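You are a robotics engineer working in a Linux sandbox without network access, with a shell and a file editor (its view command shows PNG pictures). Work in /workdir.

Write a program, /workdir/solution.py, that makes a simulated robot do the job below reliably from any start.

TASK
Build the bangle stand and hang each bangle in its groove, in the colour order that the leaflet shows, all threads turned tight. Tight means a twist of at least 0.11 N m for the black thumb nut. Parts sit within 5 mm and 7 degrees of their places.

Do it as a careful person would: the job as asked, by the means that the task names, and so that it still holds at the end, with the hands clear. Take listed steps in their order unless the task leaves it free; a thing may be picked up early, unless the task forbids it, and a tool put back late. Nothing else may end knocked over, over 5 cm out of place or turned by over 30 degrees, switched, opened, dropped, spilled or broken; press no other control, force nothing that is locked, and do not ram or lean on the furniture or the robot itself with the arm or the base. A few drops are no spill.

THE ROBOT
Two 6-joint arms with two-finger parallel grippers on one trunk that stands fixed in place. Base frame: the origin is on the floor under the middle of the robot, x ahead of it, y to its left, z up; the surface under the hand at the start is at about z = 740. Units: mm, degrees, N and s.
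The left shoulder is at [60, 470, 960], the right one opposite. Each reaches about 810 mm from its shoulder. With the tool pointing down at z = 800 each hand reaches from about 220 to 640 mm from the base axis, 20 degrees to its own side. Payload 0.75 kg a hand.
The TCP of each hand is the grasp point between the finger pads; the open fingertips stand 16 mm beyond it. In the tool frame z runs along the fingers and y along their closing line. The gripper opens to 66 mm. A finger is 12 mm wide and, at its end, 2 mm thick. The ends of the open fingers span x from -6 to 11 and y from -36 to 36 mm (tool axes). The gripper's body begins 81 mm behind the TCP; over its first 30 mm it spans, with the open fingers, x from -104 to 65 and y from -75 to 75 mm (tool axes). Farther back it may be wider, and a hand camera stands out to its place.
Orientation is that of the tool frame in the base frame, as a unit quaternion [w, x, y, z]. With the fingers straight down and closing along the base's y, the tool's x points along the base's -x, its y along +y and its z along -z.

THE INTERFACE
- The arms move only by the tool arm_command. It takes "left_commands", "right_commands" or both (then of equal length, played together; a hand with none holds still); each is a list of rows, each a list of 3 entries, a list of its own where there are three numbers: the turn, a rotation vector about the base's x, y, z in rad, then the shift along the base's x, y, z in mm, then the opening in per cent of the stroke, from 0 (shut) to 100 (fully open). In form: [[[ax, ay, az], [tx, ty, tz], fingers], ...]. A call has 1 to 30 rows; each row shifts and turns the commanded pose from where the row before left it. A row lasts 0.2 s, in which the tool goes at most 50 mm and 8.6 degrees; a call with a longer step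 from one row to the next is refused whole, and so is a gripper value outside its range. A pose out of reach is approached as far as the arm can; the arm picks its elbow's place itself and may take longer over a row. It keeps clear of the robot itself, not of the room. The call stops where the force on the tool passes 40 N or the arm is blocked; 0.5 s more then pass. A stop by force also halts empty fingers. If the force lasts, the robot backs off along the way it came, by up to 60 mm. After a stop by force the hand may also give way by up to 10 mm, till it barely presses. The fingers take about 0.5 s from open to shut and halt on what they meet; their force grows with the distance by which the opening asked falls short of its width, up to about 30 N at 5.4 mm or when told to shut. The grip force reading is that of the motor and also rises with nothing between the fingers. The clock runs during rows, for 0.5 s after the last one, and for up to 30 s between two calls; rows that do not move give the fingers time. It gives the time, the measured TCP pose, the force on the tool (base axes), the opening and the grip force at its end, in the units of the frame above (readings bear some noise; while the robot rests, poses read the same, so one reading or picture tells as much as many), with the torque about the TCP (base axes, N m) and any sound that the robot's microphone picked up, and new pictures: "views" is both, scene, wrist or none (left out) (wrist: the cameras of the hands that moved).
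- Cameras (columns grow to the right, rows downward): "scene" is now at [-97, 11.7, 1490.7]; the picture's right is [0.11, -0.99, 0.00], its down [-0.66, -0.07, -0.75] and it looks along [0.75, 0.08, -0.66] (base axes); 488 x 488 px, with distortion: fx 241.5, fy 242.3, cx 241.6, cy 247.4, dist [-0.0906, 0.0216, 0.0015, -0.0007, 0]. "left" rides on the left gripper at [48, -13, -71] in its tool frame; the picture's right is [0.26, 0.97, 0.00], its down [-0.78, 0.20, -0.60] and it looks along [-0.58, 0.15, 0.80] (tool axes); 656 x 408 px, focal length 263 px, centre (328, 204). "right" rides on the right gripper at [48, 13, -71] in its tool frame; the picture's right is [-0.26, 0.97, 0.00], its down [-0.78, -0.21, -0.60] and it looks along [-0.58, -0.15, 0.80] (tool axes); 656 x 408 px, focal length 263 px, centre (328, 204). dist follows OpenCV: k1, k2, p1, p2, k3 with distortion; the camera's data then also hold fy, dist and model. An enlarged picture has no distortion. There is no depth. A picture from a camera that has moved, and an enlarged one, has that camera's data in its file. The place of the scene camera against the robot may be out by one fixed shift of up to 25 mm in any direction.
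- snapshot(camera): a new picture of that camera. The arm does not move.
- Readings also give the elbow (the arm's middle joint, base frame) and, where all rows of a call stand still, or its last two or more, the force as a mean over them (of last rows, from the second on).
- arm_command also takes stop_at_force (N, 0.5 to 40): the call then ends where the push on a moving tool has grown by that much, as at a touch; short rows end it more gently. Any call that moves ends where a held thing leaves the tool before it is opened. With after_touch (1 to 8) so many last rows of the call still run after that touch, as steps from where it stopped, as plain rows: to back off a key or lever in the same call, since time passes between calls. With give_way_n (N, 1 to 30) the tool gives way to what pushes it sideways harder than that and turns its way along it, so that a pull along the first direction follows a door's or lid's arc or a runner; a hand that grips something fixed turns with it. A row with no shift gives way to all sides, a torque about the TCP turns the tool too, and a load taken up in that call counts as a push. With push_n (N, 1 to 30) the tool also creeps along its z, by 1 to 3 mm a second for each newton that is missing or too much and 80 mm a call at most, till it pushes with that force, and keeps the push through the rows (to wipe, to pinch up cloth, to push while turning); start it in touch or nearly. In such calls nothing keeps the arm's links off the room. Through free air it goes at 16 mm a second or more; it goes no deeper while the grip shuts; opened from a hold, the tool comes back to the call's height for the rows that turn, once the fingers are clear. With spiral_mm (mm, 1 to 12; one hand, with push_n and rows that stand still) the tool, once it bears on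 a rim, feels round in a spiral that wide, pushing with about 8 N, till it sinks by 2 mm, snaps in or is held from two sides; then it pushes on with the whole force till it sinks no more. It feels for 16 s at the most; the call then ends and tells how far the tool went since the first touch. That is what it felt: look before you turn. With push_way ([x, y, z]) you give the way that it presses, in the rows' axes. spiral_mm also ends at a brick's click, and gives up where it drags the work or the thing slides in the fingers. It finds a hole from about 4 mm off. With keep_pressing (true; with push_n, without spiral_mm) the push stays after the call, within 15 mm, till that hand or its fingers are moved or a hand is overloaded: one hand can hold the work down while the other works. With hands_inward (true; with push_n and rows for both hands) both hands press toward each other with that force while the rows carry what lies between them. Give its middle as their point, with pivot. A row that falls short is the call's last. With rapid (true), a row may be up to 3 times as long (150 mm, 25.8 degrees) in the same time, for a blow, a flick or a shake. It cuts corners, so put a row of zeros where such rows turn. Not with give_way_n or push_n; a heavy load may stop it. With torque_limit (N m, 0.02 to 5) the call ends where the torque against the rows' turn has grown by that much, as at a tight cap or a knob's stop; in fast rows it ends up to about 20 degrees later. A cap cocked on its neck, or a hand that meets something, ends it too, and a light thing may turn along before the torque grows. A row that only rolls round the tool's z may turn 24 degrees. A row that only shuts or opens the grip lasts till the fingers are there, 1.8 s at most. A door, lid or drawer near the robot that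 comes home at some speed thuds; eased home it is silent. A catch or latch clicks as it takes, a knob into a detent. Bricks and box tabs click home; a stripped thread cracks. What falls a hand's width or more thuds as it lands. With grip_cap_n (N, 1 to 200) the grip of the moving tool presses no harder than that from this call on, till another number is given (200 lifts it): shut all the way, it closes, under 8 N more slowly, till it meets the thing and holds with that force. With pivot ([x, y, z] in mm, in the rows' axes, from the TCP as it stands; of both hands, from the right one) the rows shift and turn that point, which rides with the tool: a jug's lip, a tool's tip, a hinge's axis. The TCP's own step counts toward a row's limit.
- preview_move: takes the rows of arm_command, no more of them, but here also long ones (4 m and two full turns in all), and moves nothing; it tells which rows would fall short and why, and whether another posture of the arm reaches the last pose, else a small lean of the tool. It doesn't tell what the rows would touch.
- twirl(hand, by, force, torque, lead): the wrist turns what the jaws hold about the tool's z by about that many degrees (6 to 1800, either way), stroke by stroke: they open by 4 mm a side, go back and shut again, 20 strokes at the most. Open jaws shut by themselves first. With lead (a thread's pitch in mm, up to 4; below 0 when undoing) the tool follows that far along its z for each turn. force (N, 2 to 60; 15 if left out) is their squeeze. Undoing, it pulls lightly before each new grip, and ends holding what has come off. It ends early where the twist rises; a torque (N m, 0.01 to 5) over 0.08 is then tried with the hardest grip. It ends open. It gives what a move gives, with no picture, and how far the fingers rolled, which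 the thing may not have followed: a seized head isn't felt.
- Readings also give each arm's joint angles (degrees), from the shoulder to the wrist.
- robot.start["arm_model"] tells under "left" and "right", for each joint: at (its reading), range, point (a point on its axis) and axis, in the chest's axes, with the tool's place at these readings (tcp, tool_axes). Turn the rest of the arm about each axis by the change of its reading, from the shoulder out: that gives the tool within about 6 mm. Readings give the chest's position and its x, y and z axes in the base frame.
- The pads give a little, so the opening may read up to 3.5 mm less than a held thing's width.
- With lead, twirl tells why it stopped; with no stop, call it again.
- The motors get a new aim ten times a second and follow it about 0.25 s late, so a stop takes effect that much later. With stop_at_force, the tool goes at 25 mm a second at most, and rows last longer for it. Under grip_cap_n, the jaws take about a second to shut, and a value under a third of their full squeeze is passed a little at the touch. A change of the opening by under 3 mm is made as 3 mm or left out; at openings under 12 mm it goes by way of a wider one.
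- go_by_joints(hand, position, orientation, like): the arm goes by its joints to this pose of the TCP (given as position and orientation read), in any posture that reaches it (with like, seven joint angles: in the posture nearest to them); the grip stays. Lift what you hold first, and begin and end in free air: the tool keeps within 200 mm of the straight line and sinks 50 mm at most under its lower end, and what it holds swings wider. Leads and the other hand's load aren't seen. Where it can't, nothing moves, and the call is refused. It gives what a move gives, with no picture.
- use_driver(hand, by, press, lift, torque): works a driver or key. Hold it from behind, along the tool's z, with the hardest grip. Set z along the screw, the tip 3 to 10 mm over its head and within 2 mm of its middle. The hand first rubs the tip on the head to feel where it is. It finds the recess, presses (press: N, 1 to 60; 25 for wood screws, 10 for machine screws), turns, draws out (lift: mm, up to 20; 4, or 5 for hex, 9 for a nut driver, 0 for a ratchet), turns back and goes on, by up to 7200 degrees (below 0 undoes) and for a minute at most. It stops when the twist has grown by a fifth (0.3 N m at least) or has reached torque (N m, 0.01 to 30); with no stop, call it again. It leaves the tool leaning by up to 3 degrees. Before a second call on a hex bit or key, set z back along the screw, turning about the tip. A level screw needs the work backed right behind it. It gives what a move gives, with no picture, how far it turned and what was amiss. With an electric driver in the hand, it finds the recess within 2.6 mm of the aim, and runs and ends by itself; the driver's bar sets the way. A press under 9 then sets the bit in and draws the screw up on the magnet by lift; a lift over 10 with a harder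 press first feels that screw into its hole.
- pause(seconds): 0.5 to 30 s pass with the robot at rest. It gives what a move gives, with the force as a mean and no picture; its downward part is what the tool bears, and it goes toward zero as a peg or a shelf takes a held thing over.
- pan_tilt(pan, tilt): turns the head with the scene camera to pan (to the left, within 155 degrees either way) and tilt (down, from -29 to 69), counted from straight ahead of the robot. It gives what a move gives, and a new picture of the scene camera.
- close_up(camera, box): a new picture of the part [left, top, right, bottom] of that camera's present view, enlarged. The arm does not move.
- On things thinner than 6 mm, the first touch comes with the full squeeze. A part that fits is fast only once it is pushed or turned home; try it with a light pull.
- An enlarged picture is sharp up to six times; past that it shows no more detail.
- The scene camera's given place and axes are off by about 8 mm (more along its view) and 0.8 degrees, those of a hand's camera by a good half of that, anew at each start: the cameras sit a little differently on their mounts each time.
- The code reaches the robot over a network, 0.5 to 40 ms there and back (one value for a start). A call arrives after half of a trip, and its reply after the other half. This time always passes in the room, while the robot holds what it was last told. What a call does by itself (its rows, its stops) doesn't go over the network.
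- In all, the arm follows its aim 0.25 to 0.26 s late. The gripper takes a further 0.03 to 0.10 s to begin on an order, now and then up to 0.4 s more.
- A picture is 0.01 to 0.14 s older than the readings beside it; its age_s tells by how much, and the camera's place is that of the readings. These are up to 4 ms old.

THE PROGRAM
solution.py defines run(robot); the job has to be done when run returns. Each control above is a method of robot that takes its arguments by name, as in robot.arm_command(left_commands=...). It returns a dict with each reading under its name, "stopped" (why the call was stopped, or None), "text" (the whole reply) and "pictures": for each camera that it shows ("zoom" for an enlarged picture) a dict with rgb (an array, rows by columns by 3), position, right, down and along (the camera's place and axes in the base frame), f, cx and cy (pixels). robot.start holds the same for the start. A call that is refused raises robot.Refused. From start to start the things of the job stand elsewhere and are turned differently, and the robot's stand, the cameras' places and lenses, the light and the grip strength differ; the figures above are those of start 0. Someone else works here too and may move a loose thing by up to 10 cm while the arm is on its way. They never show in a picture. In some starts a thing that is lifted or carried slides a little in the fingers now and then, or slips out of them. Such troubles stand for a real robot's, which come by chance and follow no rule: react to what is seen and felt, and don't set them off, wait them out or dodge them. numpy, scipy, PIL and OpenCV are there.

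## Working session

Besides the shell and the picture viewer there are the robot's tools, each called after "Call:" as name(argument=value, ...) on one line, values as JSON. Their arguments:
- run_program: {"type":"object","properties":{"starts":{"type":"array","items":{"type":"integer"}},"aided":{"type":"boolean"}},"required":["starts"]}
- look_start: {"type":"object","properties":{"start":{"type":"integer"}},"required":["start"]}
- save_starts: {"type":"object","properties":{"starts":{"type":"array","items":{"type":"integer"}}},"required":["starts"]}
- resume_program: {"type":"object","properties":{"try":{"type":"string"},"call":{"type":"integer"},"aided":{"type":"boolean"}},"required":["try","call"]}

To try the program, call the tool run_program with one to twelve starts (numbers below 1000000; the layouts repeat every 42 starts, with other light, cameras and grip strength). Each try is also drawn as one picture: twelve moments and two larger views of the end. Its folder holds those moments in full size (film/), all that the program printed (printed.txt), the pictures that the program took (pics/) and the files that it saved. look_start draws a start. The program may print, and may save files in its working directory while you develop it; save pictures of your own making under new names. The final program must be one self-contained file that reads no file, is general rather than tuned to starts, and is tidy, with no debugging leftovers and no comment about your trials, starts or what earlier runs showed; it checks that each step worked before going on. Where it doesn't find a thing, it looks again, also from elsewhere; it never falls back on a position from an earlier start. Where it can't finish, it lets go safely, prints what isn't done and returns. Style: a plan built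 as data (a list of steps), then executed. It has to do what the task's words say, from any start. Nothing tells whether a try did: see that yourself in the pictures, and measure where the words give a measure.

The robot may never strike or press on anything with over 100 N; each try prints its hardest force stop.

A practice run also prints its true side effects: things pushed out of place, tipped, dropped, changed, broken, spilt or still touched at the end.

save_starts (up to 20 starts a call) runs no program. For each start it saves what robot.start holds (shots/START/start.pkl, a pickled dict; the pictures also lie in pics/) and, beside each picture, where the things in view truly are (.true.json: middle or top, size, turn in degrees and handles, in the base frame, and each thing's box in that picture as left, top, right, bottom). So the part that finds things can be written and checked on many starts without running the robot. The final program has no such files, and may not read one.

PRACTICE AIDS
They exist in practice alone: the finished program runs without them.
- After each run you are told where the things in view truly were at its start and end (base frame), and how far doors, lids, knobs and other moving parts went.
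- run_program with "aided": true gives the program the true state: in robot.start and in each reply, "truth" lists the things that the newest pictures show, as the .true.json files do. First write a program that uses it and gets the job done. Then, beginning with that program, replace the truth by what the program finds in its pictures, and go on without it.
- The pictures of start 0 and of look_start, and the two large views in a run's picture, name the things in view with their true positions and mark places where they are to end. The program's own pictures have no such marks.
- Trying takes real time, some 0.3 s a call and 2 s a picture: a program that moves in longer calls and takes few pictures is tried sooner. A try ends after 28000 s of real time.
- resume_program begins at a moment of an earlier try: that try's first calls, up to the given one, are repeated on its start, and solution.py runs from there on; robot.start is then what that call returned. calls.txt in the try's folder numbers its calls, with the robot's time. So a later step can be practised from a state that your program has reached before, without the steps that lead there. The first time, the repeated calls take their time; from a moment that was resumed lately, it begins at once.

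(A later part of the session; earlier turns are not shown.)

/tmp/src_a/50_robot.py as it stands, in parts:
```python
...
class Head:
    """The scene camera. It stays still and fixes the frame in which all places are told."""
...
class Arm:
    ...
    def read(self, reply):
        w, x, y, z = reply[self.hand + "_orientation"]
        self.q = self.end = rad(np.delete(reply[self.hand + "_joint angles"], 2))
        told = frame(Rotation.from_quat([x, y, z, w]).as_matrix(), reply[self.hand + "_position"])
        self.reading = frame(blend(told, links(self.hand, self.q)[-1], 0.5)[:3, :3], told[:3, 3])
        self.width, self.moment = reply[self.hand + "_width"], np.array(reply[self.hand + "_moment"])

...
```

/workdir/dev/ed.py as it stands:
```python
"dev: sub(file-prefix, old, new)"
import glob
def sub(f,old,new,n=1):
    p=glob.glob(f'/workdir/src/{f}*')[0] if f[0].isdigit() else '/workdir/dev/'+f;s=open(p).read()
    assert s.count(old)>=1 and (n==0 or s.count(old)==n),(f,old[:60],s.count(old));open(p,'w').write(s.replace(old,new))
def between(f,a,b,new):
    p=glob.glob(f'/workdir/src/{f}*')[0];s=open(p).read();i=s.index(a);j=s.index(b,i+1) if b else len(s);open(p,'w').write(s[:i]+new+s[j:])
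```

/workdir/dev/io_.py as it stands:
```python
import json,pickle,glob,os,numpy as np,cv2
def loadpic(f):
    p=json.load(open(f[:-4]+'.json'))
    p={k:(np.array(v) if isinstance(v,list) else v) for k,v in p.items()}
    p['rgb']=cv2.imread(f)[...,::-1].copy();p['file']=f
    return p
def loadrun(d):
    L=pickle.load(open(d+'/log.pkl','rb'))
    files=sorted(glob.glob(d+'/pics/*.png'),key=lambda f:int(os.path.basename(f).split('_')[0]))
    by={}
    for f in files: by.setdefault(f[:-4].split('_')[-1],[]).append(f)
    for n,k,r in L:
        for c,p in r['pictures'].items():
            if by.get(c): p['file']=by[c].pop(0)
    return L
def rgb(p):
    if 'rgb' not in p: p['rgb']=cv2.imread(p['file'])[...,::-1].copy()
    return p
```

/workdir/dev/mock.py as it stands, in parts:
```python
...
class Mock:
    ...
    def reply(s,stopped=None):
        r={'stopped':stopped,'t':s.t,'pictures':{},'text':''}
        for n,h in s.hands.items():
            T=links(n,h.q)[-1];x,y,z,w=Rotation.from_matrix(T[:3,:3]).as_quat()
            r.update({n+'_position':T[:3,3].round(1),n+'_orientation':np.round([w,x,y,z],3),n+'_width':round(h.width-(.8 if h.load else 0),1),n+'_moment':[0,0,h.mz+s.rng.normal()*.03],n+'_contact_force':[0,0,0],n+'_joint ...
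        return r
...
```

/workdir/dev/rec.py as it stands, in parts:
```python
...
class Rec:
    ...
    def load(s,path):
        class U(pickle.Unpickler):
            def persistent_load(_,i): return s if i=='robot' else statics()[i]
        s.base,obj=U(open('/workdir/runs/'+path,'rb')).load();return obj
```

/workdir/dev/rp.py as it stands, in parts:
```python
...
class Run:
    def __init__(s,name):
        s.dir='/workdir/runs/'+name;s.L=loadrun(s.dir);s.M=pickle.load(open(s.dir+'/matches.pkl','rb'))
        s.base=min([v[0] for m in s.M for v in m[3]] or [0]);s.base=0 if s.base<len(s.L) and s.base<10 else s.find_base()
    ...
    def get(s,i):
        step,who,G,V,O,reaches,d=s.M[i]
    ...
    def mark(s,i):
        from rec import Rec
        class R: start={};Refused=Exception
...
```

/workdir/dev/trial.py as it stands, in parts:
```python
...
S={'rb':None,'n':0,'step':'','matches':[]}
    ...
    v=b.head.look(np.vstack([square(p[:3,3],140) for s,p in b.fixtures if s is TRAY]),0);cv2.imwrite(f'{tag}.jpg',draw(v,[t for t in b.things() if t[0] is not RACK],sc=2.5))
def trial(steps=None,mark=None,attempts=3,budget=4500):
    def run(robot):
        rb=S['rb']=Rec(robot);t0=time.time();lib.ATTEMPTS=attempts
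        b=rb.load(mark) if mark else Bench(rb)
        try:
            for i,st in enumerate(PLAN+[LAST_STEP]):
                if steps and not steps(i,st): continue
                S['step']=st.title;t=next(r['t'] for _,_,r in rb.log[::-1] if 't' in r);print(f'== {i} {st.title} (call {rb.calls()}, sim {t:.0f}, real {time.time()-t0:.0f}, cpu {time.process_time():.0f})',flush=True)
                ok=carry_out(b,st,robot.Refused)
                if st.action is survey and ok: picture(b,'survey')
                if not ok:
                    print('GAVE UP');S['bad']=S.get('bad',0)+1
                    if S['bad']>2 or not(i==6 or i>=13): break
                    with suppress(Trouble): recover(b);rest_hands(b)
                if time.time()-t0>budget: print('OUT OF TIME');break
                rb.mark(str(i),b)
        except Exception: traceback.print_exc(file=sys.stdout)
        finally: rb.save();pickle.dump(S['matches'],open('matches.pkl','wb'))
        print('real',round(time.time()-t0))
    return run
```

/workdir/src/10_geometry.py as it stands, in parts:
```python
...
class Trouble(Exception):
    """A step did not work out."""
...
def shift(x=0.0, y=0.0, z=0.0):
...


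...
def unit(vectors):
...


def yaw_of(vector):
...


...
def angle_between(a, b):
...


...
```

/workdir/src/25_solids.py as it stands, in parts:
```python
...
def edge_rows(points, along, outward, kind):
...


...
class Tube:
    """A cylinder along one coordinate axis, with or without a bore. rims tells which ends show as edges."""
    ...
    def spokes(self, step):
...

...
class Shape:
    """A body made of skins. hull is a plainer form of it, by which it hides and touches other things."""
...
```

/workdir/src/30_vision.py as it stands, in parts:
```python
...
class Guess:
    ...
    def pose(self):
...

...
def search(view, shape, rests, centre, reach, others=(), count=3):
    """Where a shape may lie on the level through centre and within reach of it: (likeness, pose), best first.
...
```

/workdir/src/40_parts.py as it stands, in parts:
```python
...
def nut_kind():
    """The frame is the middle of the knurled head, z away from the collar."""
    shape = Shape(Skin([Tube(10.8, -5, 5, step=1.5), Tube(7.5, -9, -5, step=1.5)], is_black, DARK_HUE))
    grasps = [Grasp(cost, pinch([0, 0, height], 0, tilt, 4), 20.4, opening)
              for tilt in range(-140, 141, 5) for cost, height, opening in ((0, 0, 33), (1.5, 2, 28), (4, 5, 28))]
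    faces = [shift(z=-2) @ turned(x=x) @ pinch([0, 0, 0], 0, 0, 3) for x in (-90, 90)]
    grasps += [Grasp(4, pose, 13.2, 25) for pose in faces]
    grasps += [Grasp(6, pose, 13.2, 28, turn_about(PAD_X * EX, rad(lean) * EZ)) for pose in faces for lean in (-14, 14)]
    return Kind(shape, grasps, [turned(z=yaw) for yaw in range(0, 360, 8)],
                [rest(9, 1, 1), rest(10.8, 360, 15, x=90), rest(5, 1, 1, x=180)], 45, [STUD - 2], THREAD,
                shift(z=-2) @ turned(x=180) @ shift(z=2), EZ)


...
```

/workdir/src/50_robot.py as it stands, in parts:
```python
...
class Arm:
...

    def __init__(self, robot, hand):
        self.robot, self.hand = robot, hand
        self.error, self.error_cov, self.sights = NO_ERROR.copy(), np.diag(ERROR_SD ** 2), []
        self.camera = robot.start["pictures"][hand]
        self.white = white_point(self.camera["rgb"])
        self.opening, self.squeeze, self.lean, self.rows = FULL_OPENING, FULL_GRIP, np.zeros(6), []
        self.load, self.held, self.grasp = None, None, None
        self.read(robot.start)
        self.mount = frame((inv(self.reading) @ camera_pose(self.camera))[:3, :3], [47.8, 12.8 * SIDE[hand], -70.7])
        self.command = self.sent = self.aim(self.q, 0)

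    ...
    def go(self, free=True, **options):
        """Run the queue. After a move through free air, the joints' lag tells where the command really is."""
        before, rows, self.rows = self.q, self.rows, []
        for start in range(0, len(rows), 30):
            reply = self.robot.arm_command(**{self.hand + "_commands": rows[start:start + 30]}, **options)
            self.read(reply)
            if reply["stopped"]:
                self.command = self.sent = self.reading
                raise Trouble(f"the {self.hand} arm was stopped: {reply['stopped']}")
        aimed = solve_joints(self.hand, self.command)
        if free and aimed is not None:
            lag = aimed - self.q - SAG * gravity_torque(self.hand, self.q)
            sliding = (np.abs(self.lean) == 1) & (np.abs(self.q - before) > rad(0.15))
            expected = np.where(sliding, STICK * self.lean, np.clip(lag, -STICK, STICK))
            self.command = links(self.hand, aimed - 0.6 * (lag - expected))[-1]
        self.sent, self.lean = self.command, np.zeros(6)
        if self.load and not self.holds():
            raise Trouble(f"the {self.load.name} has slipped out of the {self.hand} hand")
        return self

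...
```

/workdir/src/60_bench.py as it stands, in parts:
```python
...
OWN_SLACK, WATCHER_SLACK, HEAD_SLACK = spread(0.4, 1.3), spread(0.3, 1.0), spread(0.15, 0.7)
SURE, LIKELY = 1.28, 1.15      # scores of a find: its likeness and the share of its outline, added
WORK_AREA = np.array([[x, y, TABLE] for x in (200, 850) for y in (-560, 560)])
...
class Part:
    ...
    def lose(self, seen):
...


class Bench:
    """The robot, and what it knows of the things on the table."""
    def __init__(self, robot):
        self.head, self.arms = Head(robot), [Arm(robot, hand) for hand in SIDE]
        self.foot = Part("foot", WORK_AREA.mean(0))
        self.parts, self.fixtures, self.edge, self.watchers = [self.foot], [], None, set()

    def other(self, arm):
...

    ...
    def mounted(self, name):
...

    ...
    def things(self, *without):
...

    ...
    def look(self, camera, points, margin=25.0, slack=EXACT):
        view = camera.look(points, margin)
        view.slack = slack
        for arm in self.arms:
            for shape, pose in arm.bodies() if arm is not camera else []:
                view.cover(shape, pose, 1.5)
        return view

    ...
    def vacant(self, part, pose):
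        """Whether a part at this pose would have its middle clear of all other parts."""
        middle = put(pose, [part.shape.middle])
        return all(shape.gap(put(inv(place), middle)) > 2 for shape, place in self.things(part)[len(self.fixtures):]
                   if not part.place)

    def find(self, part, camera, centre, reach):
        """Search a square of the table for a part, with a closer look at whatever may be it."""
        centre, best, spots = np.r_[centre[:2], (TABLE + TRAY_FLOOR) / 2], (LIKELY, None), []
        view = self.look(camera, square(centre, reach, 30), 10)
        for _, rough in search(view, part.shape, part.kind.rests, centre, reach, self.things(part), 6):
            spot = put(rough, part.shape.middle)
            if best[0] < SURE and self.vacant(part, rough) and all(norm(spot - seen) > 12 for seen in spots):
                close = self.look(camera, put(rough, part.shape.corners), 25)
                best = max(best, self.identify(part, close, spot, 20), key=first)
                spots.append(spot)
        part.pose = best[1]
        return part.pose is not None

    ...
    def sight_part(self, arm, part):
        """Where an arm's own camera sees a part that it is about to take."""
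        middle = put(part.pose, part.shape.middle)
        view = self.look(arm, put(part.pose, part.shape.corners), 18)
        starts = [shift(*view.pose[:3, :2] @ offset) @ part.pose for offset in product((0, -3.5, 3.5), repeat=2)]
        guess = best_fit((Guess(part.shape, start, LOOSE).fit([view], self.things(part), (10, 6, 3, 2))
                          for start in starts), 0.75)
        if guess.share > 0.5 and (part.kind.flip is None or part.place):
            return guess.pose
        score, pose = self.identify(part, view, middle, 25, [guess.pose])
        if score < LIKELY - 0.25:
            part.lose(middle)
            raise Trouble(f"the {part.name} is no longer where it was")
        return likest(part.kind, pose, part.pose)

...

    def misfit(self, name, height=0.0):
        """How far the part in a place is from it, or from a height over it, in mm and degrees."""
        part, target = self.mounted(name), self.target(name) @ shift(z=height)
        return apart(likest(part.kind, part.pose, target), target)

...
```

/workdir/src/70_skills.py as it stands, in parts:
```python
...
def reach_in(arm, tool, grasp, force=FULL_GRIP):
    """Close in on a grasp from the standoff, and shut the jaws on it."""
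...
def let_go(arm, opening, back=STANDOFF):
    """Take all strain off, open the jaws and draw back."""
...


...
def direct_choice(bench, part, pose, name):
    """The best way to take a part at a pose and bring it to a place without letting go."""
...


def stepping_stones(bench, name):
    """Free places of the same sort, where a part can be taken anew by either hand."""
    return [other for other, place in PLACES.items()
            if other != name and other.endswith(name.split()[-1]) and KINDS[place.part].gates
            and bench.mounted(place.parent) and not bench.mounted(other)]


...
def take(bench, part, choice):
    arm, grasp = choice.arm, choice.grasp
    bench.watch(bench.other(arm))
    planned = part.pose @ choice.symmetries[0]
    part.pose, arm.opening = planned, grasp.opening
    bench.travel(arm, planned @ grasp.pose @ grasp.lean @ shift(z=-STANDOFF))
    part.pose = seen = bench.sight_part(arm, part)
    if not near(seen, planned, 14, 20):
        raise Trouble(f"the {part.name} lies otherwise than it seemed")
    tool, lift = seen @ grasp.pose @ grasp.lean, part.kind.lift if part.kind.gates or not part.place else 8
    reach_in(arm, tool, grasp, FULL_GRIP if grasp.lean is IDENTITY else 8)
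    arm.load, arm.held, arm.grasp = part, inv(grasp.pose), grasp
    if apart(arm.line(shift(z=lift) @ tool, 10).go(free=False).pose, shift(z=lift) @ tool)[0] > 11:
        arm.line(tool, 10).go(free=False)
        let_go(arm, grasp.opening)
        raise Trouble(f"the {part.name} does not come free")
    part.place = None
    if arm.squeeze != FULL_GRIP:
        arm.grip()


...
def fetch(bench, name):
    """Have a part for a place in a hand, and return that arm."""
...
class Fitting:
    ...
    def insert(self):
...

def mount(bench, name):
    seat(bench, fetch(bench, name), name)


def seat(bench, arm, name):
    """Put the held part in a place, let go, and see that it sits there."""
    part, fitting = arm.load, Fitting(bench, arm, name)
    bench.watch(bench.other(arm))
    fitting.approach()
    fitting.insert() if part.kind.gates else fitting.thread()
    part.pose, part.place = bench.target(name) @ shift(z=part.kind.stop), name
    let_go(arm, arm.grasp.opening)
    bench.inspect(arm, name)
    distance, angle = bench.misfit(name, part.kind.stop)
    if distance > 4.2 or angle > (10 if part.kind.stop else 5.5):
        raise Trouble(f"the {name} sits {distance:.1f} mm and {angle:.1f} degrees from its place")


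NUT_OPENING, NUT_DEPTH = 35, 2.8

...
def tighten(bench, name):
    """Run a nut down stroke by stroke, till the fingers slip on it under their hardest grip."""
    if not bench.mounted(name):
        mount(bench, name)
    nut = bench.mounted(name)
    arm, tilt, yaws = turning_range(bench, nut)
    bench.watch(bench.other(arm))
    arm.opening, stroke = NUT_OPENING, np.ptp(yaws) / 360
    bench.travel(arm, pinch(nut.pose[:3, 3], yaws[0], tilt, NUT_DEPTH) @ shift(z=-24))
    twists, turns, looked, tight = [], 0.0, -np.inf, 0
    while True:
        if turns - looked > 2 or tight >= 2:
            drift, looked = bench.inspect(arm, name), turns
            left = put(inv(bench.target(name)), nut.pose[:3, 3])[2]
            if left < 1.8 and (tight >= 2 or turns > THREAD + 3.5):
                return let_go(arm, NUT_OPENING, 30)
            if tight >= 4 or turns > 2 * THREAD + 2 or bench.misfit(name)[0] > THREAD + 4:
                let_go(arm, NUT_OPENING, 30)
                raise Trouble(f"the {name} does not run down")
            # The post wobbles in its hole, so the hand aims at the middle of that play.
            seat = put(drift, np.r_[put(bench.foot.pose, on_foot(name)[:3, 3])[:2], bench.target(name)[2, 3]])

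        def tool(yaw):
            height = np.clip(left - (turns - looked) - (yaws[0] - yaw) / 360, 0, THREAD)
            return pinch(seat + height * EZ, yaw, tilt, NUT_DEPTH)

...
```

View /tmp/m.jpg

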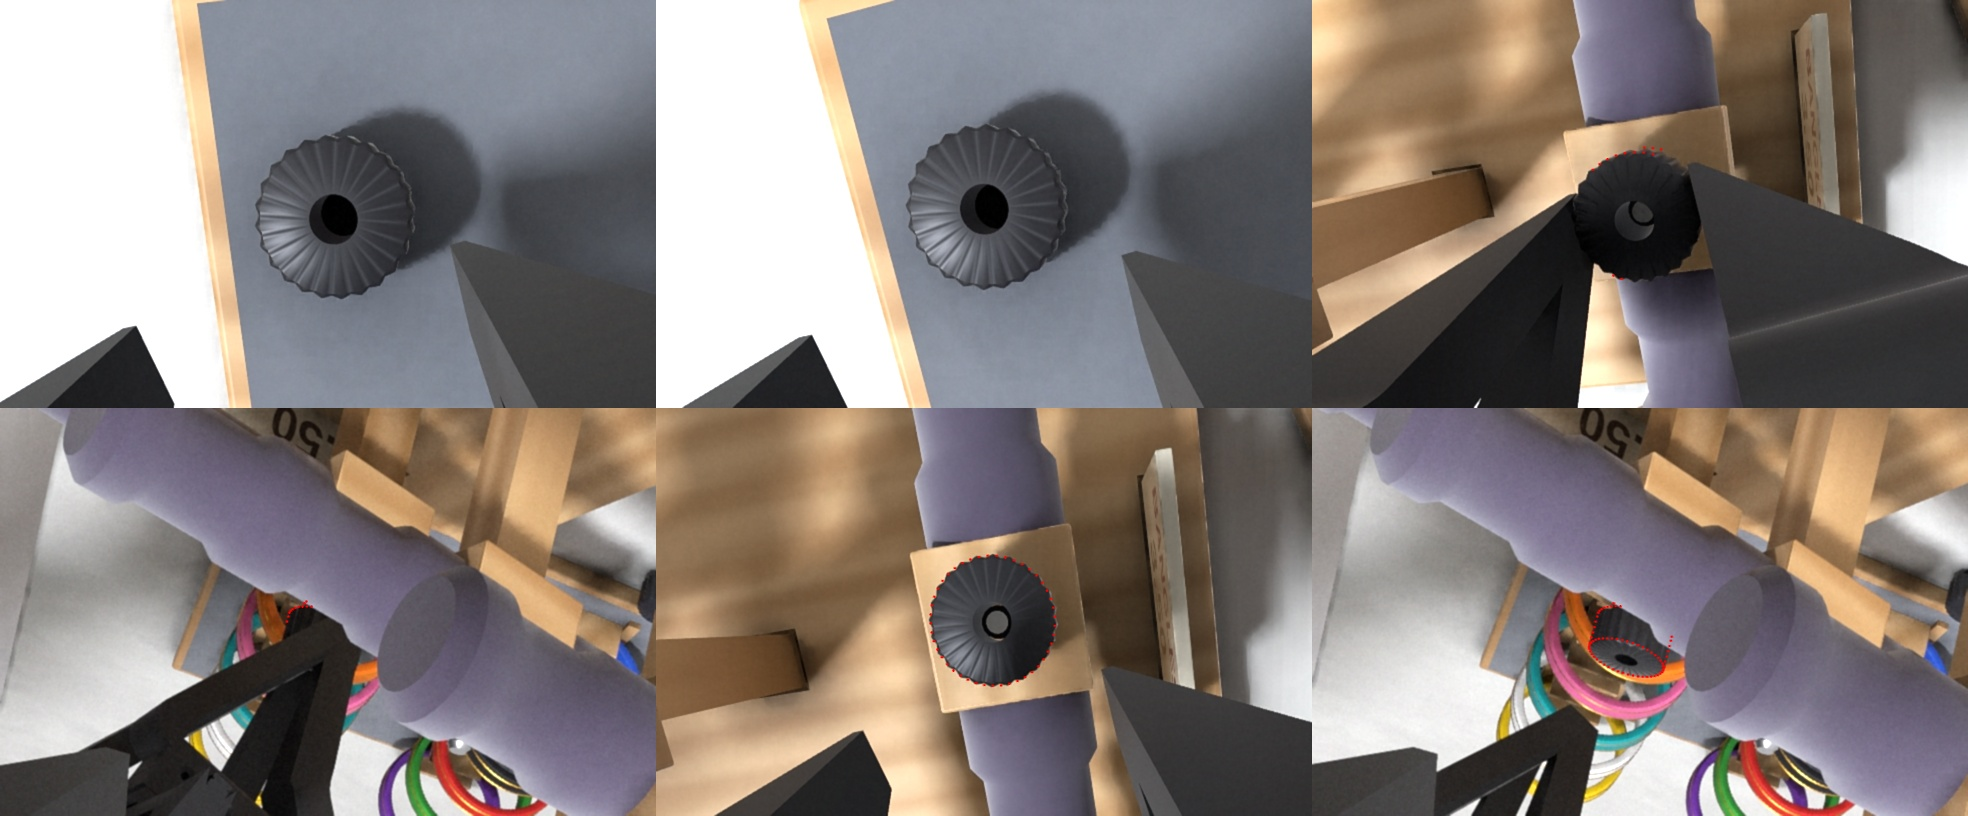

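```bash
cd /workdir/dev; python - <<'E'
from ed import *
sub('50','''    def __init__(self, robot, hand):
        self.robot, self.hand = robot, hand
''','''    def __init__(self, robot, hand, arms):
        self.robot, self.hand, self.arms = robot, hand, arms
''')
sub('50','''            self.read(reply)
            if reply["stopped"]:''','''            for arm in self.arms:
                arm.read(reply)
            if reply["stopped"]:''')
sub('50','''        """Run the queue. After a move through free air, the joints' lag tells where the command really is."""''','''        """Run the queue, and read both arms: an idle one creeps.

        After a move through free air, the joints' lag tells where the command really is.
        """''')
sub('60','''        self.head, self.arms = Head(robot), [Arm(robot, hand) for hand in SIDE]
''','''        self.head, self.arms = Head(robot), []
        self.arms += [Arm(robot, hand, self.arms) for hand in SIDE]
''')
sub('70','''    """Free places of the same sort, where a part can be taken anew by either hand."""
    return [other for other, place in PLACES.items()
            if other != name and other.endswith(name.split()[-1]) and KINDS[place.part].gates
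''','''    """Free places of the same sort, where a post or a roll can be taken anew by either hand."""
    return [other for other, place in PLACES.items()
            if other != name and other.endswith(name.split()[-1]) and other.endswith(("post", "roll"))
''')
sub('40','''    shape = Shape(Skin([Tube(10.8, -5, 5, step=1.5), Tube(7.5, -9, -5, step=1.5)], is_black, DARK_HUE))
''','''    out = Tube(3.1, 0, 1).spokes(1.2)
    mouths = [edge_rows(3.1 * out + z * EZ, np.cross(EZ, out), -out, LIP) for z in (5, -9)]
    shape = Shape(Skin([Tube(10.8, -5, 5, step=1.5), Tube(7.5, -9, -5, step=1.5)], is_black, DARK_HUE,
                       lambda eye: mouths[int(eye[2] < 0)][:len(out) * (abs(unit(eye)[2]) > 0.4)]))
''')
sub('60','''        if score < LIKELY - 0.25:''','''        if score < POSSIBLE:''')
sub('60','''SURE, LIKELY = 1.28, 1.15      # scores''','''SURE, LIKELY, POSSIBLE = 1.28, 1.15, 0.75      # scores''')
sub('70','''    reach_in(arm, tool, grasp, FULL_GRIP if grasp.lean is IDENTITY else 8)
''','''    try:
        reach_in(arm, tool, grasp, FULL_GRIP if grasp.lean is IDENTITY else 8)
    except Trouble:
        if not part.place:
            part.lose(seen[:3, 3])
        raise
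''')
between('70','''    distance, angle = bench.misfit(name, part.kind.stop)''','''NUT_OPENING, NUT_DEPTH''','''    if part.kind.stop:
        if not on_stud(bench, name):
            raise Trouble(f"the {name} has not stayed on its stud")
        return
    distance, angle = bench.misfit(name)
    if distance > 4.2 or angle > 5.5:
        raise Trouble(f"the {name} sits {distance:.1f} mm and {angle:.1f} degrees from its place")


def on_stud(bench, name):
    """Whether a nut is on its stud. There the thread has caught it, so that it cannot be lifted off."""
    nut = bench.mounted(name)
    if norm(put(inv(bench.target(name)), nut.pose[:3, 3])[:2]) > 4.5:
        nut.place = None
    return nut.place == name


''')
sub('70','''def mount(bench, name):
    seat(bench, fetch(bench, name), name)
''','''def mount(bench, name):
    if PLACES[name].part != "nut" or not bench.mounted(name):
        seat(bench, fetch(bench, name), name)
''')
sub('70','''    if not bench.mounted(name):
        mount(bench, name)
    nut = bench.mounted(name)
    arm, tilt''','''    mount(bench, name)
    nut = bench.mounted(name)
    arm, tilt''')
sub('70','''            if left < 1.8 and (tight >= 2 or turns > THREAD + 3.5):
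                return let_go(arm, NUT_OPENING, 30)
            if tight >= 4 or turns > 2 * THREAD + 2 or bench.misfit(name)[0] > THREAD + 4:''','''            if left < 1.8 and (tight >= 2 or turns > STUD - 2):
                return let_go(arm, NUT_OPENING, 30)
            if tight >= 4 or turns > STUD + 2 or not on_stud(bench, name):''')
sub('70','''(yaws[0] - yaw) / 360, 0, THREAD)''','''(yaws[0] - yaw) / 360, 0, STUD)''')
sub('60','''    def misfit(self, name, height=0.0):
        """How far the part in a place is from it, or from a height over it, in mm and degrees."""
        part, target = self.mounted(name), self.target(name) @ shift(z=height)
''','''    def misfit(self, name):
        """How far the part in a place is from it, in mm and degrees."""
        part, target = self.mounted(name), self.target(name)
''')
sub('trial.py','''        b=rb.load(mark) if mark else Bench(rb)
''','''        first_step=0
        if 'scene' in robot.start.get('pictures',{}) and 'left' in robot.start['pictures']: b=Bench(rb)
        else:
            path=find_mark(robot.start,mark);b=rb.load(path);first_step=int(path.split('_')[-1][:-4])+1;print('resumed',path)
            for a in b.arms: a.arms=b.arms
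''')
sub('trial.py','''                if steps and not steps(i,st): continue''','''                if i<first_step or steps and not steps(i,st): continue''')
sub('trial.py','''                S['step']=st.title;t=next(r['t'] for _,_,r in rb.log[::-1] if 't' in r)''','''                S['step']=st.title;t=next((r['t'] for _,_,r in rb.log[::-1] if 't' in r),0)''')
sub('trial.py','''def trial(''','''def find_mark(start,marks):
    import re
    def key(r): return np.array(r['left_position'] if 'left_position' in r else next(iter(r['pictures'].values()))['position'],float)
    best=[]
    for m in marks:
        d='/workdir/runs/'+m.split('/')[0];txt=open(d+'/printed.txt').read();i=int(m.split('_')[-1][:-4])
        call=int(re.search(r'== %d .*\\(call (\\d+)'%(i+1),txt).group(1));base=int(re.search(r'\\(call (\\d+)',txt).group(1))
        best.append((norm(key(pickle.load(open(d+'/log.pkl','rb'))[call-base][2])-key(start)),m))
    print(sorted(best));return min(best)[1]
def trial(''')
E
cat > t_b.py <<'E'
from rp import *
import sys
for run in ('030_start135','030_start130','030_start134'):
    R=Run(run);b=R.mark(12);print(run,b.foot.pose[:2,3],yaw_of(b.foot.pose[:3,0]))
    for p in b.parts:
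        if p.name=='nut':
            print('  ',p.pose[:3,3],p.pose[2,:3],[(n[:3],(c:=direct_choice(b,p,p.pose,n)).arm and (c.arm.hand,round(c.cost,1),round(angle_between(c.grasp.pose[:3,2],-EZ)))) for n in ('top nut','middle nut','low nut')])
E
python t_b.py
```

```text
030_start135 [397.75  33.4 ] 78.02553156056617
   [ 494.61 -141.48  749.48] [0. 0. 1.] [('top', None), ('mid', ('right', np.float64(4.7), 25)), ('low', ('right', np.float64(1.3), 5))]
   [ 618.32 -158.5   749.06] [-0.01 -0.01  1.  ] [('top', ('right', np.float64(14.9), 45)), ('mid', ('right', np.float64(6.5), 30)), ('low', ('right', np.float64(6.5), 30))]
   [ 504.46 -333.92  758.77] [-0.  1.  0.] [('top', None), ('mid', None), ('low', None)]
030_start130 [403.57  42.28] 71.7005764677599
   [516.68 -98.08 749.  ] [-0.02 -0.03  1.  ] [('top', None), ('mid', ('right', np.float64(7.2), 15)), ('low', ('right', np.float64(2.3), 10))]
   [ 634.44 -243.13  749.55] [-0.   -0.02  1.  ] [('top', None), ('mid', ('right', np.float64(8.6), 25)), ('low', ('right', np.float64(7.9), 25))]
   [ 589.42 -131.8   757.12] [-0.01 -0.02  1.  ] [('top', ('right', np.float64(8.5), 45)), ('mid', ('right', np.float64(3.7), 25)), ('low', ('right', np.float64(2.3), 20))]
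030_start134 [333.26  86.08] 73.42708705924288
   [ 445.28 -309.37  747.88] [ 0.   -0.01  1.  ] [('top', ('right', np.float64(7.9), 45)), ('mid', ('right', np.float64(3.7), 25)), ('low', ('right', np.float64(1.0), 5))]
   [588.06 -84.61 749.59] [ 0.01 -0.02  1.  ] [('top', ('right', np.float64(15.6), 50)), ('mid', ('right', np.float64(8.7), 25)), ('low', ('right', np.float64(8.2), 25))]
   [526.47 -71.79 756.07] [-0.   -0.01  1.  ] [('top', ('right', np.float64(11.8), 50)), ('mid', ('right', np.float64(5.0), 20)), ('low', ('right', np.float64(2.6), 15))]
```

```bash
cd /workdir/dev; python - <<'E'
from ed import *
between('60','''        """Whether a part at this pose would have its middle''','''    def find(self''','''        """Whether a loose part at this pose would have its middle clear of all other things."""
        middle = put(pose, [part.shape.middle])
        return bool(part.place) or all(shape.gap(put(inv(place), middle)) > 1 for shape, place in self.things(part))

''')
E
cat > ../solution.py <<'E'
import sys; sys.path.insert(0,'/workdir/dev')
from trial import trial
run=trial(budget=2000,mark=['030_start135/mark_12.pkl','030_start130/mark_12.pkl','030_start134/mark_12.pkl'])
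E
timeout 400 python t_mock.py 9 | tail; for s in 135 130 134; do grep "^== 13" ../runs/030_start$s/printed.txt; done; tail -3 ../runs/030_start135/calls.txt | cut -c1-100; sed -n 482,485p ../runs/030_start135/calls.txt | cut -c1-100
```

```text
9 OK foot [372.  10.] 86 edge 280 t 825 cpu 70 calls 842 pics 433
== 13 put the top nut in its place (call 483, sim 376, real 731, cpu 37)
== 13 put the top nut in its place (call 431, sim 358, real 680, cpu 34)
== 13 put the top nut in its place (call 454, sim 388, real 722, cpu 35)
1166 842.4 s close_up
1167 842.6 s close_up
1168 845.4 s arm_command
482 376.1 s close_up
483 376.1 s close_up
484 386.2 s arm_command
485 386.2 s close_up
```

Call:
resume_program(try="030_start135", call=483, aided=true)

```text
start 135: the program ran to its end; ended at 423 s after 40 calls; force stops 0; side effects: none; picture: runs/031_start135/film.png
truly, at the start (base frame, mm): bangle stand foot middle [504.0, 9.0, 752.0], turned -88.0 degrees; price sign middle [593.0, -349.0, 772.0], turned -92.0 degrees; short post middle [601.0, 245.0, 801.0], turned -100.0 degrees; long velvet roll middle [418.0, 348.0, 764.0], turned -100.0 degrees; red bangle middle [504.0, -283.0, 777.0], turned -92.0 degrees; orange bangle middle [415.0, -196.0, 777.0], turned -92.0 degrees; yellow bangle middle [409.0, -364.0, 777.0], turned -92.0 degrees; green bangle middle [503.0, -325.0, 777.0], turned -92.0 degrees; middling post middle [625.0, 379.0, 826.0], turned -100.0 degrees; long velvet roll middle [479.0, 336.0, 764.0], turned -100.0 degrees; teal bangle middle [412.0, -280.0, 777.0], turned -92.0 degrees; blue bangle middle [507.0, -199.0, 777.0], turned -92.0 degrees; purple bangle middle [501.0, -367.0, 777.0], turned -92.0 degrees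; pink bangle middle [414.0, -238.0, 777.0], turned -92.0 degrees; tall post middle [613.0, 312.0, 851.0], turned -100.0 degrees; short velvet roll middle [513.0, 240.0, 764.0], turned 82.0 degrees
truly, at the end (base frame, mm): bangle stand foot middle [396.0, 28.0, 752.0], turned -12.0 degrees; price sign middle [373.0, -74.0, 777.0], turned -13.0 degrees; short post middle [382.0, -35.0, 797.0], turned 168.0 degrees; long velvet roll middle [382.0, -35.0, 820.0], turned 168.0 degrees; red bangle middle [504.0, -283.0, 777.0], turned -92.0 degrees; orange bangle middle [415.0, -196.0, 777.0], turned -92.0 degrees; yellow bangle middle [409.0, -364.0, 777.0], turned -92.0 degrees; green bangle middle [503.0, -325.0, 777.0], turned -92.0 degrees; middling post middle [399.0, 43.0, 822.0], turned -102.0 degrees; long velvet roll middle [399.0, 43.0, 870.0], turned 168.0 degrees; teal bangle middle [412.0, -280.0, 777.0], turned -92.0 degrees; blue bangle middle [507.0, -199.0, 777.0], turned -92.0 degrees; purple bangle middle [501.0, -367.0, 777.0], turned -92.0 degrees; pink bangle middle [414.0, -238.0, 777.0], turned -92.0 degrees; tall post middle [416.0, 121.0, 847.0], turned 168.0 degrees; short velvet roll middle [416.0, 121.0, 920.0], turned 168.0 degrees
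[(np.float64(406.1499476794255), '030_start134/mark_12.pkl'), (np.float64(431.3722406460573), '030_start130/mark_12.pkl'), (np.float64(442.17265858485644), '030_start135/mark_12.pkl')]
resumed 030_start134/mark_12.pkl
== 13 put the top nut in its place (call 454, sim 376, real 0, cpu 1)
   455 travel left [277.7, 375.4, 1036.3] tilt 44 q [4, -18, 125, 50, 69, -86] off [44.9, -34.1, 9.1]
Trying to put the top nut in its place: the foot is not in sight
   459 travel left [277.7, 375.4, 1036.3] tilt 44 q [0, -23, 129, 46, 72, -92] off [18.1, -14.6, 2.6]
Trying to put the top nut in its place: the foot is not in sight
   463 travel left [277.7, 375.4, 1036.3] tilt 44 q [-1, -25, 130, 44, 73, -94] off [7.9, -5.1, 1.9]
Trying to put the top nut in its place: the foot is not in sight
GAVE UP
   467 travel left [290.0, 440.0, 1060.0] tilt 0 q [14, -18, 110, -2, 91, 9] off [0.7, -1.2, -4.7]
   468 travel right [290.0, -430.0, 1060.0] tilt 0 q [109, -4, 110, -43, 88, 117] off [-215.5, 303.3, -30.0]
== 14 turn the top nut tight (call 468, sim 394, real 35, cpu 8)
   469 travel left [277.7, 375.4, 1036.3] tilt 44 q [-2, -26, 131, 44, 75, -96] off [2.4, -1.2, 3.8]
Trying to turn the top nut tight: the foot is not in sight
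   473 travel left [277.7, 375.4, 1036.3] tilt 44 q [-2, -27, 131, 44, 74, -97] off [1.8, 0.8, 0.9]
Trying to turn the top nut tight: the foot is not in sight
   477 travel left [277.7, 375.4, 1036.3] tilt 44 q [-2, -27, 131, 44, 74, -97] off [0.6, 0.5, -0.2]
Trying to turn the top nut tight: the foot is not in sight
GAVE UP
   481 travel left [290.0, 440.0, 1060.0] tilt 0 q [14, -18, 110, -2, 91, 8] off [0.0, 0.8, -5.7]
   482 travel right [290.0, -430.0, 1060.0] tilt 0 q [109, -4, 110, -43, 88, 117] off [-217.0, 304.8, -29.2]
== 15 put the middle nut in its place (call 482, sim 410, real 70, cpu 15)
   483 travel left [277.7, 375.4, 1036.3] tilt 44 q [-2, -27, 131, 44, 74, -96] off [0.4, -2.0, 1.5]
Trying to put the middle nut in its place: the foot is not in sight
   487 travel left [277.7, 375.4, 1036.3] tilt 44 q [-2, -27, 131, 44, 74, -97] off [0.4, -1.0, 1.6]
Trying to put the middle nut in its place: the foot is not in sight
   491 travel left [277.7, 375.4, 1036.3] tilt 44 q [-2, -27, 132, 44, 74, -97] off [0.2, -0.6, 0.0]
Trying to put the middle nut in its place: the foot is not in sight
GAVE UP
real 99
```

Call:
resume_program(try="030_start134", call=454, aided=true)

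```text
start 134: the program ran to its end; ended at 446 s after 40 calls; force stops 0; side effects: none; picture: runs/032_start134/film.png
truly, at the start (base frame, mm): bangle stand foot middle [472.0, 61.0, 752.0], turned -85.0 degrees; price sign middle [563.0, -262.0, 772.0], turned -88.0 degrees; short post middle [545.0, 298.0, 801.0], turned -93.0 degrees; long velvet roll middle [339.0, 473.0, 764.0], turned -100.0 degrees; red bangle middle [469.0, -204.0, 777.0], turned -88.0 degrees; orange bangle middle [374.0, -123.0, 777.0], turned -88.0 degrees; yellow bangle middle [380.0, -291.0, 777.0], turned -88.0 degrees; green bangle middle [471.0, -246.0, 777.0], turned -88.0 degrees; middling post middle [552.0, 434.0, 826.0], turned -93.0 degrees; long velvet roll middle [373.0, 255.0, 761.0], turned -179.0 degrees; teal bangle middle [377.0, -207.0, 777.0], turned -88.0 degrees; blue bangle middle [466.0, -120.0, 777.0], turned -88.0 degrees; purple bangle middle [472.0, -288.0, 777.0], turned -88.0 degrees; pink bangle middle [375.0, -165.0, 777.0], turned -88.0 degrees; tall post middle [549.0, 366.0, 851.0], turned -93.0 degrees; short velvet roll middle [485.0, 423.0, 764.0], turned -110.0 degrees
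truly, at the end (base frame, mm): bangle stand foot middle [341.0, 60.0, 752.0], turned -18.0 degrees; price sign middle [310.0, -40.0, 777.0], turned -18.0 degrees; short post middle [321.0, -1.0, 797.0], turned 72.0 degrees; long velvet roll middle [322.0, -1.0, 820.0], turned 162.0 degrees; red bangle middle [469.0, -204.0, 777.0], turned -88.0 degrees; orange bangle middle [374.0, -123.0, 777.0], turned -88.0 degrees; yellow bangle middle [380.0, -291.0, 777.0], turned -88.0 degrees; green bangle middle [471.0, -246.0, 777.0], turned -88.0 degrees; middling post middle [346.0, 75.0, 822.0], turned -107.0 degrees; long velvet roll middle [346.0, 75.0, 870.0], turned -17.0 degrees; teal bangle middle [377.0, -207.0, 777.0], turned -88.0 degrees; blue bangle middle [466.0, -120.0, 777.0], turned -88.0 degrees; purple bangle middle [472.0, -288.0, 777.0], turned -88.0 degrees; pink bangle middle [375.0, -165.0, 777.0], turned -88.0 degrees; tall post middle [370.0, 151.0, 847.0], turned -107.0 degrees; short velvet roll middle [370.0, 151.0, 920.0], turned 163.0 degrees
[(np.float64(440.58312496054583), '030_start135/mark_12.pkl'), (np.float64(442.00942297647913), '030_start134/mark_12.pkl'), (np.float64(471.8247344088693), '030_start130/mark_12.pkl')]
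resumed 030_start135/mark_12.pkl
== 13 put the top nut in its place (call 483, sim 388, real 0, cpu 1)
   484 travel left [340.9, 323.1, 1036.3] tilt 44 q [2, -27, 130, 38, 71, -96] off [-44.5, 31.3, -4.9]
Trying to put the top nut in its place: the foot is not in sight
   488 travel left [340.9, 323.1, 1036.3] tilt 44 q [4, -20, 127, 42, 68, -91] off [-18.4, 12.5, -7.6]
Trying to put the top nut in its place: the foot is not in sight
   492 travel left [340.9, 323.1, 1036.3] tilt 44 q [5, -18, 125, 43, 66, -89] off [-5.7, 4.4, -3.3]
Trying to put the top nut in its place: the foot is not in sight
GAVE UP
   496 travel left [290.0, 440.0, 1060.0] tilt 0 q [10, -23, 113, -2, 92, 9] off [-4.7, 1.8, 0.8]
   497 travel right [290.0, -430.0, 1060.0] tilt 0 q [18, 54, 19, 43, 120, -97] off [219.0, 230.5, -34.5]
== 14 turn the top nut tight (call 497, sim 410, real 36, cpu 12)
   498 travel left [340.9, 323.1, 1036.3] tilt 44 q [5, -18, 124, 45, 66, -88] off [-0.4, 0.5, 1.2]
Trying to turn the top nut tight: the foot is not in sight
   502 travel left [340.9, 323.1, 1036.3] tilt 44 q [5, -18, 124, 45, 66, -88] off [0.6, 0.8, 0.1]
Trying to turn the top nut tight: the foot is not in sight
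   506 travel left [340.9, 323.1, 1036.3] tilt 44 q [5, -18, 124, 44, 66, -88] off [0.1, 0.8, 0.1]
Trying to turn the top nut tight: the foot is not in sight
GAVE UP
   510 travel left [290.0, 440.0, 1060.0] tilt 0 q [10, -22, 112, -2, 92, 9] off [-2.5, 0.8, 2.1]
   511 travel right [290.0, -430.0, 1060.0] tilt 0 q [18, 56, 13, 44, 123, -96] off [220.2, 230.1, -27.5]
== 15 put the middle nut in its place (call 511, sim 431, real 68, cpu 23)
   512 travel left [340.9, 323.1, 1036.3] tilt 44 q [6, -17, 124, 44, 66, -87] off [0.5, 0.0, 0.4]
Trying to put the middle nut in its place: the foot is not in sight
   516 travel left [340.9, 323.1, 1036.3] tilt 44 q [6, -18, 124, 44, 66, -87] off [0.1, -0.2, 1.5]
Trying to put the middle nut in its place: the foot is not in sight
   520 travel left [340.9, 323.1, 1036.3] tilt 44 q [6, -18, 124, 44, 66, -87] off [0.2, -0.1, 1.0]
Trying to put the middle nut in its place: the foot is not in sight
GAVE UP
real 94
```

```bash
cd /workdir/dev; python - <<'E'
from ed import *
between('trial.py','''    def key(r)''','''def trial(''','''    best=[]
    for m in marks:
        txt=open('/workdir/runs/'+m.split('/')[0]+'/printed.txt').read();i=int(m.split('_')[-1][:-4])
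        best.append((abs(int(re.search(r'== %d .*sim (\\d+)'%(i+1),txt).group(1))-start['t']),m))
    print(sorted(best));assert min(best)[0]<2;return min(best)[1]
''')
sub('trial.py',"if 'scene' in robot.start.get('pictures',{}) and 'left' in robot.start['pictures']: b=Bench(rb)","if robot.start['t']<1: b=Bench(rb)")
E
```

```text
Traceback (most recent call last):
  File "<stdin>", line 2, in <module>
  File "/workdir/dev/ed.py", line 7, in between
    p=glob.glob(f'/workdir/src/{f}*')[0];s=open(p).read();i=s.index(a);j=s.index(b,i+1) if b else len(s);open(p,'w').write(s[:i]+new+s[j:])
      ~~~~~~~~~~~~~~~~~~~~~~~~~~~~~~~^^^
IndexError: list index out of range
```

Call:
resume_program(try="030_start134", call=454, aided=true)

```text
start 134: the program ran to its end; ended at 446 s after 40 calls; force stops 0; side effects: none; picture: runs/033_start134/film.png
truly, at the start (base frame, mm): bangle stand foot middle [472.0, 61.0, 752.0], turned -85.0 degrees; price sign middle [563.0, -262.0, 772.0], turned -88.0 degrees; short post middle [545.0, 298.0, 801.0], turned -93.0 degrees; long velvet roll middle [339.0, 473.0, 764.0], turned -100.0 degrees; red bangle middle [469.0, -204.0, 777.0], turned -88.0 degrees; orange bangle middle [374.0, -123.0, 777.0], turned -88.0 degrees; yellow bangle middle [380.0, -291.0, 777.0], turned -88.0 degrees; green bangle middle [471.0, -246.0, 777.0], turned -88.0 degrees; middling post middle [552.0, 434.0, 826.0], turned -93.0 degrees; long velvet roll middle [373.0, 255.0, 761.0], turned -179.0 degrees; teal bangle middle [377.0, -207.0, 777.0], turned -88.0 degrees; blue bangle middle [466.0, -120.0, 777.0], turned -88.0 degrees; purple bangle middle [472.0, -288.0, 777.0], turned -88.0 degrees; pink bangle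 middle [375.0, -165.0, 777.0], turned -88.0 degrees; tall post middle [549.0, 366.0, 851.0], turned -93.0 degrees; short velvet roll middle [485.0, 423.0, 764.0], turned -110.0 degrees
truly, at the end (base frame, mm): bangle stand foot middle [341.0, 60.0, 752.0], turned -18.0 degrees; price sign middle [310.0, -40.0, 777.0], turned -18.0 degrees; short post middle [321.0, -1.0, 797.0], turned 72.0 degrees; long velvet roll middle [322.0, -1.0, 820.0], turned 162.0 degrees; red bangle middle [469.0, -204.0, 777.0], turned -88.0 degrees; orange bangle middle [374.0, -123.0, 777.0], turned -88.0 degrees; yellow bangle middle [380.0, -291.0, 777.0], turned -88.0 degrees; green bangle middle [471.0, -246.0, 777.0], turned -88.0 degrees; middling post middle [346.0, 75.0, 822.0], turned -107.0 degrees; long velvet roll middle [346.0, 75.0, 870.0], turned -17.0 degrees; teal bangle middle [377.0, -207.0, 777.0], turned -88.0 degrees; blue bangle middle [466.0, -120.0, 777.0], turned -88.0 degrees; purple bangle middle [472.0, -288.0, 777.0], turned -88.0 degrees; pink bangle middle [375.0, -165.0, 777.0], turned -88.0 degrees; tall post middle [370.0, 151.0, 847.0], turned -107.0 degrees; short velvet roll middle [370.0, 151.0, 920.0], turned 163.0 degrees
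[(np.float64(440.56502357767795), '030_start135/mark_12.pkl'), (np.float64(441.99169675458836), '030_start134/mark_12.pkl'), (np.float64(471.80653874231126), '030_start130/mark_12.pkl')]
resumed 030_start135/mark_12.pkl
== 13 put the top nut in its place (call 483, sim 388, real 0, cpu 1)
   484 travel left [340.9, 323.1, 1036.3] tilt 44 q [2, -27, 130, 38, 71, -96] off [-44.7, 31.0, -4.8]
Trying to put the top nut in its place: the foot is not in sight
   488 travel left [340.9, 323.1, 1036.3] tilt 44 q [4, -20, 127, 42, 68, -91] off [-18.4, 11.9, -7.8]
Trying to put the top nut in its place: the foot is not in sight
   492 travel left [340.9, 323.1, 1036.3] tilt 44 q [5, -19, 125, 43, 67, -88] off [-6.7, 4.4, -3.0]
Trying to put the top nut in its place: the foot is not in sight
GAVE UP
   496 travel left [290.0, 440.0, 1060.0] tilt 0 q [10, -23, 113, -2, 92, 8] off [-3.8, 2.9, -0.5]
   497 travel right [290.0, -430.0, 1060.0] tilt 0 q [18, 55, 16, 44, 122, -96] off [218.3, 230.8, -31.6]
== 14 turn the top nut tight (call 497, sim 411, real 35, cpu 12)
   498 travel left [340.9, 323.1, 1036.3] tilt 44 q [5, -17, 124, 45, 67, -88] off [0.2, 1.0, 1.2]
Trying to turn the top nut tight: the foot is not in sight
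   502 travel left [340.9, 323.1, 1036.3] tilt 44 q [5, -18, 124, 44, 66, -87] off [0.4, 1.6, 2.6]
Trying to turn the top nut tight: the foot is not in sight
   506 travel left [340.9, 323.1, 1036.3] tilt 44 q [6, -18, 124, 44, 66, -87] off [-0.5, 0.6, -1.2]
Trying to turn the top nut tight: the foot is not in sight
GAVE UP
   510 travel left [290.0, 440.0, 1060.0] tilt 0 q [10, -22, 113, -2, 91, 10] off [-1.9, 0.3, 1.2]
   511 travel right [290.0, -430.0, 1060.0] tilt 0 q [18, 55, 17, 43, 121, -97] off [220.8, 230.6, -36.8]
== 15 put the middle nut in its place (call 511, sim 431, real 65, cpu 22)
   512 travel left [340.9, 323.1, 1036.3] tilt 44 q [5, -17, 124, 44, 67, -87] off [0.3, -0.2, 0.8]
Trying to put the middle nut in its place: the foot is not in sight
   516 travel left [340.9, 323.1, 1036.3] tilt 44 q [5, -18, 124, 44, 66, -87] off [0.8, 0.7, 1.4]
Trying to put the middle nut in its place: the foot is not in sight
   520 travel left [340.9, 323.1, 1036.3] tilt 44 q [5, -18, 124, 44, 66, -87] off [0.6, 0.8, 1.2]
Trying to put the middle nut in its place: the foot is not in sight
GAVE UP
real 90
```

```bash
cd /workdir/dev; cat ed.py; python - <<'E'
s=open('trial.py').read()
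i=s.index("    def key(r)");j=s.index("def trial(")
s=s[:i]+'''    best=[]
    for m in marks:
        txt=open('/workdir/runs/'+m.split('/')[0]+'/printed.txt').read();i=int(m.split('_')[-1][:-4])
        best.append((abs(int(re.search(r'== %d .*sim (\\d+)'%(i+1),txt).group(1))-start['t']),m))
    print(sorted(best));assert min(best)[0]<2;return min(best)[1]
'''+s[j:]
s=s.replace("if 'scene' in robot.start.get('pictures',{}) and 'left' in robot.start['pictures']: b=Bench(rb)","if robot.start['t']<1: b=Bench(rb)")
open('trial.py','w').write(s)
import trial
print(trial.find_mark({'t':388.},['030_start135/mark_12.pkl','030_start130/mark_12.pkl','030_start134/mark_12.pkl']))
E
```

```text
"dev: sub(file-prefix, old, new)"
import glob
def sub(f,old,new,n=1):
    p=glob.glob(f'/workdir/src/{f}*')[0] if f[0].isdigit() else '/workdir/dev/'+f;s=open(p).read()
    assert s.count(old)>=1 and (n==0 or s.count(old)==n),(f,old[:60],s.count(old));open(p,'w').write(s.replace(old,new))
def between(f,a,b,new):
    p=glob.glob(f'/workdir/src/{f}*')[0];s=open(p).read();i=s.index(a);j=s.index(b,i+1) if b else len(s);open(p,'w').write(s[:i]+new+s[j:])
[(0.0, '030_start134/mark_12.pkl'), (12.0, '030_start135/mark_12.pkl'), (30.0, '030_start130/mark_12.pkl')]
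030_start134/mark_12.pkl
```

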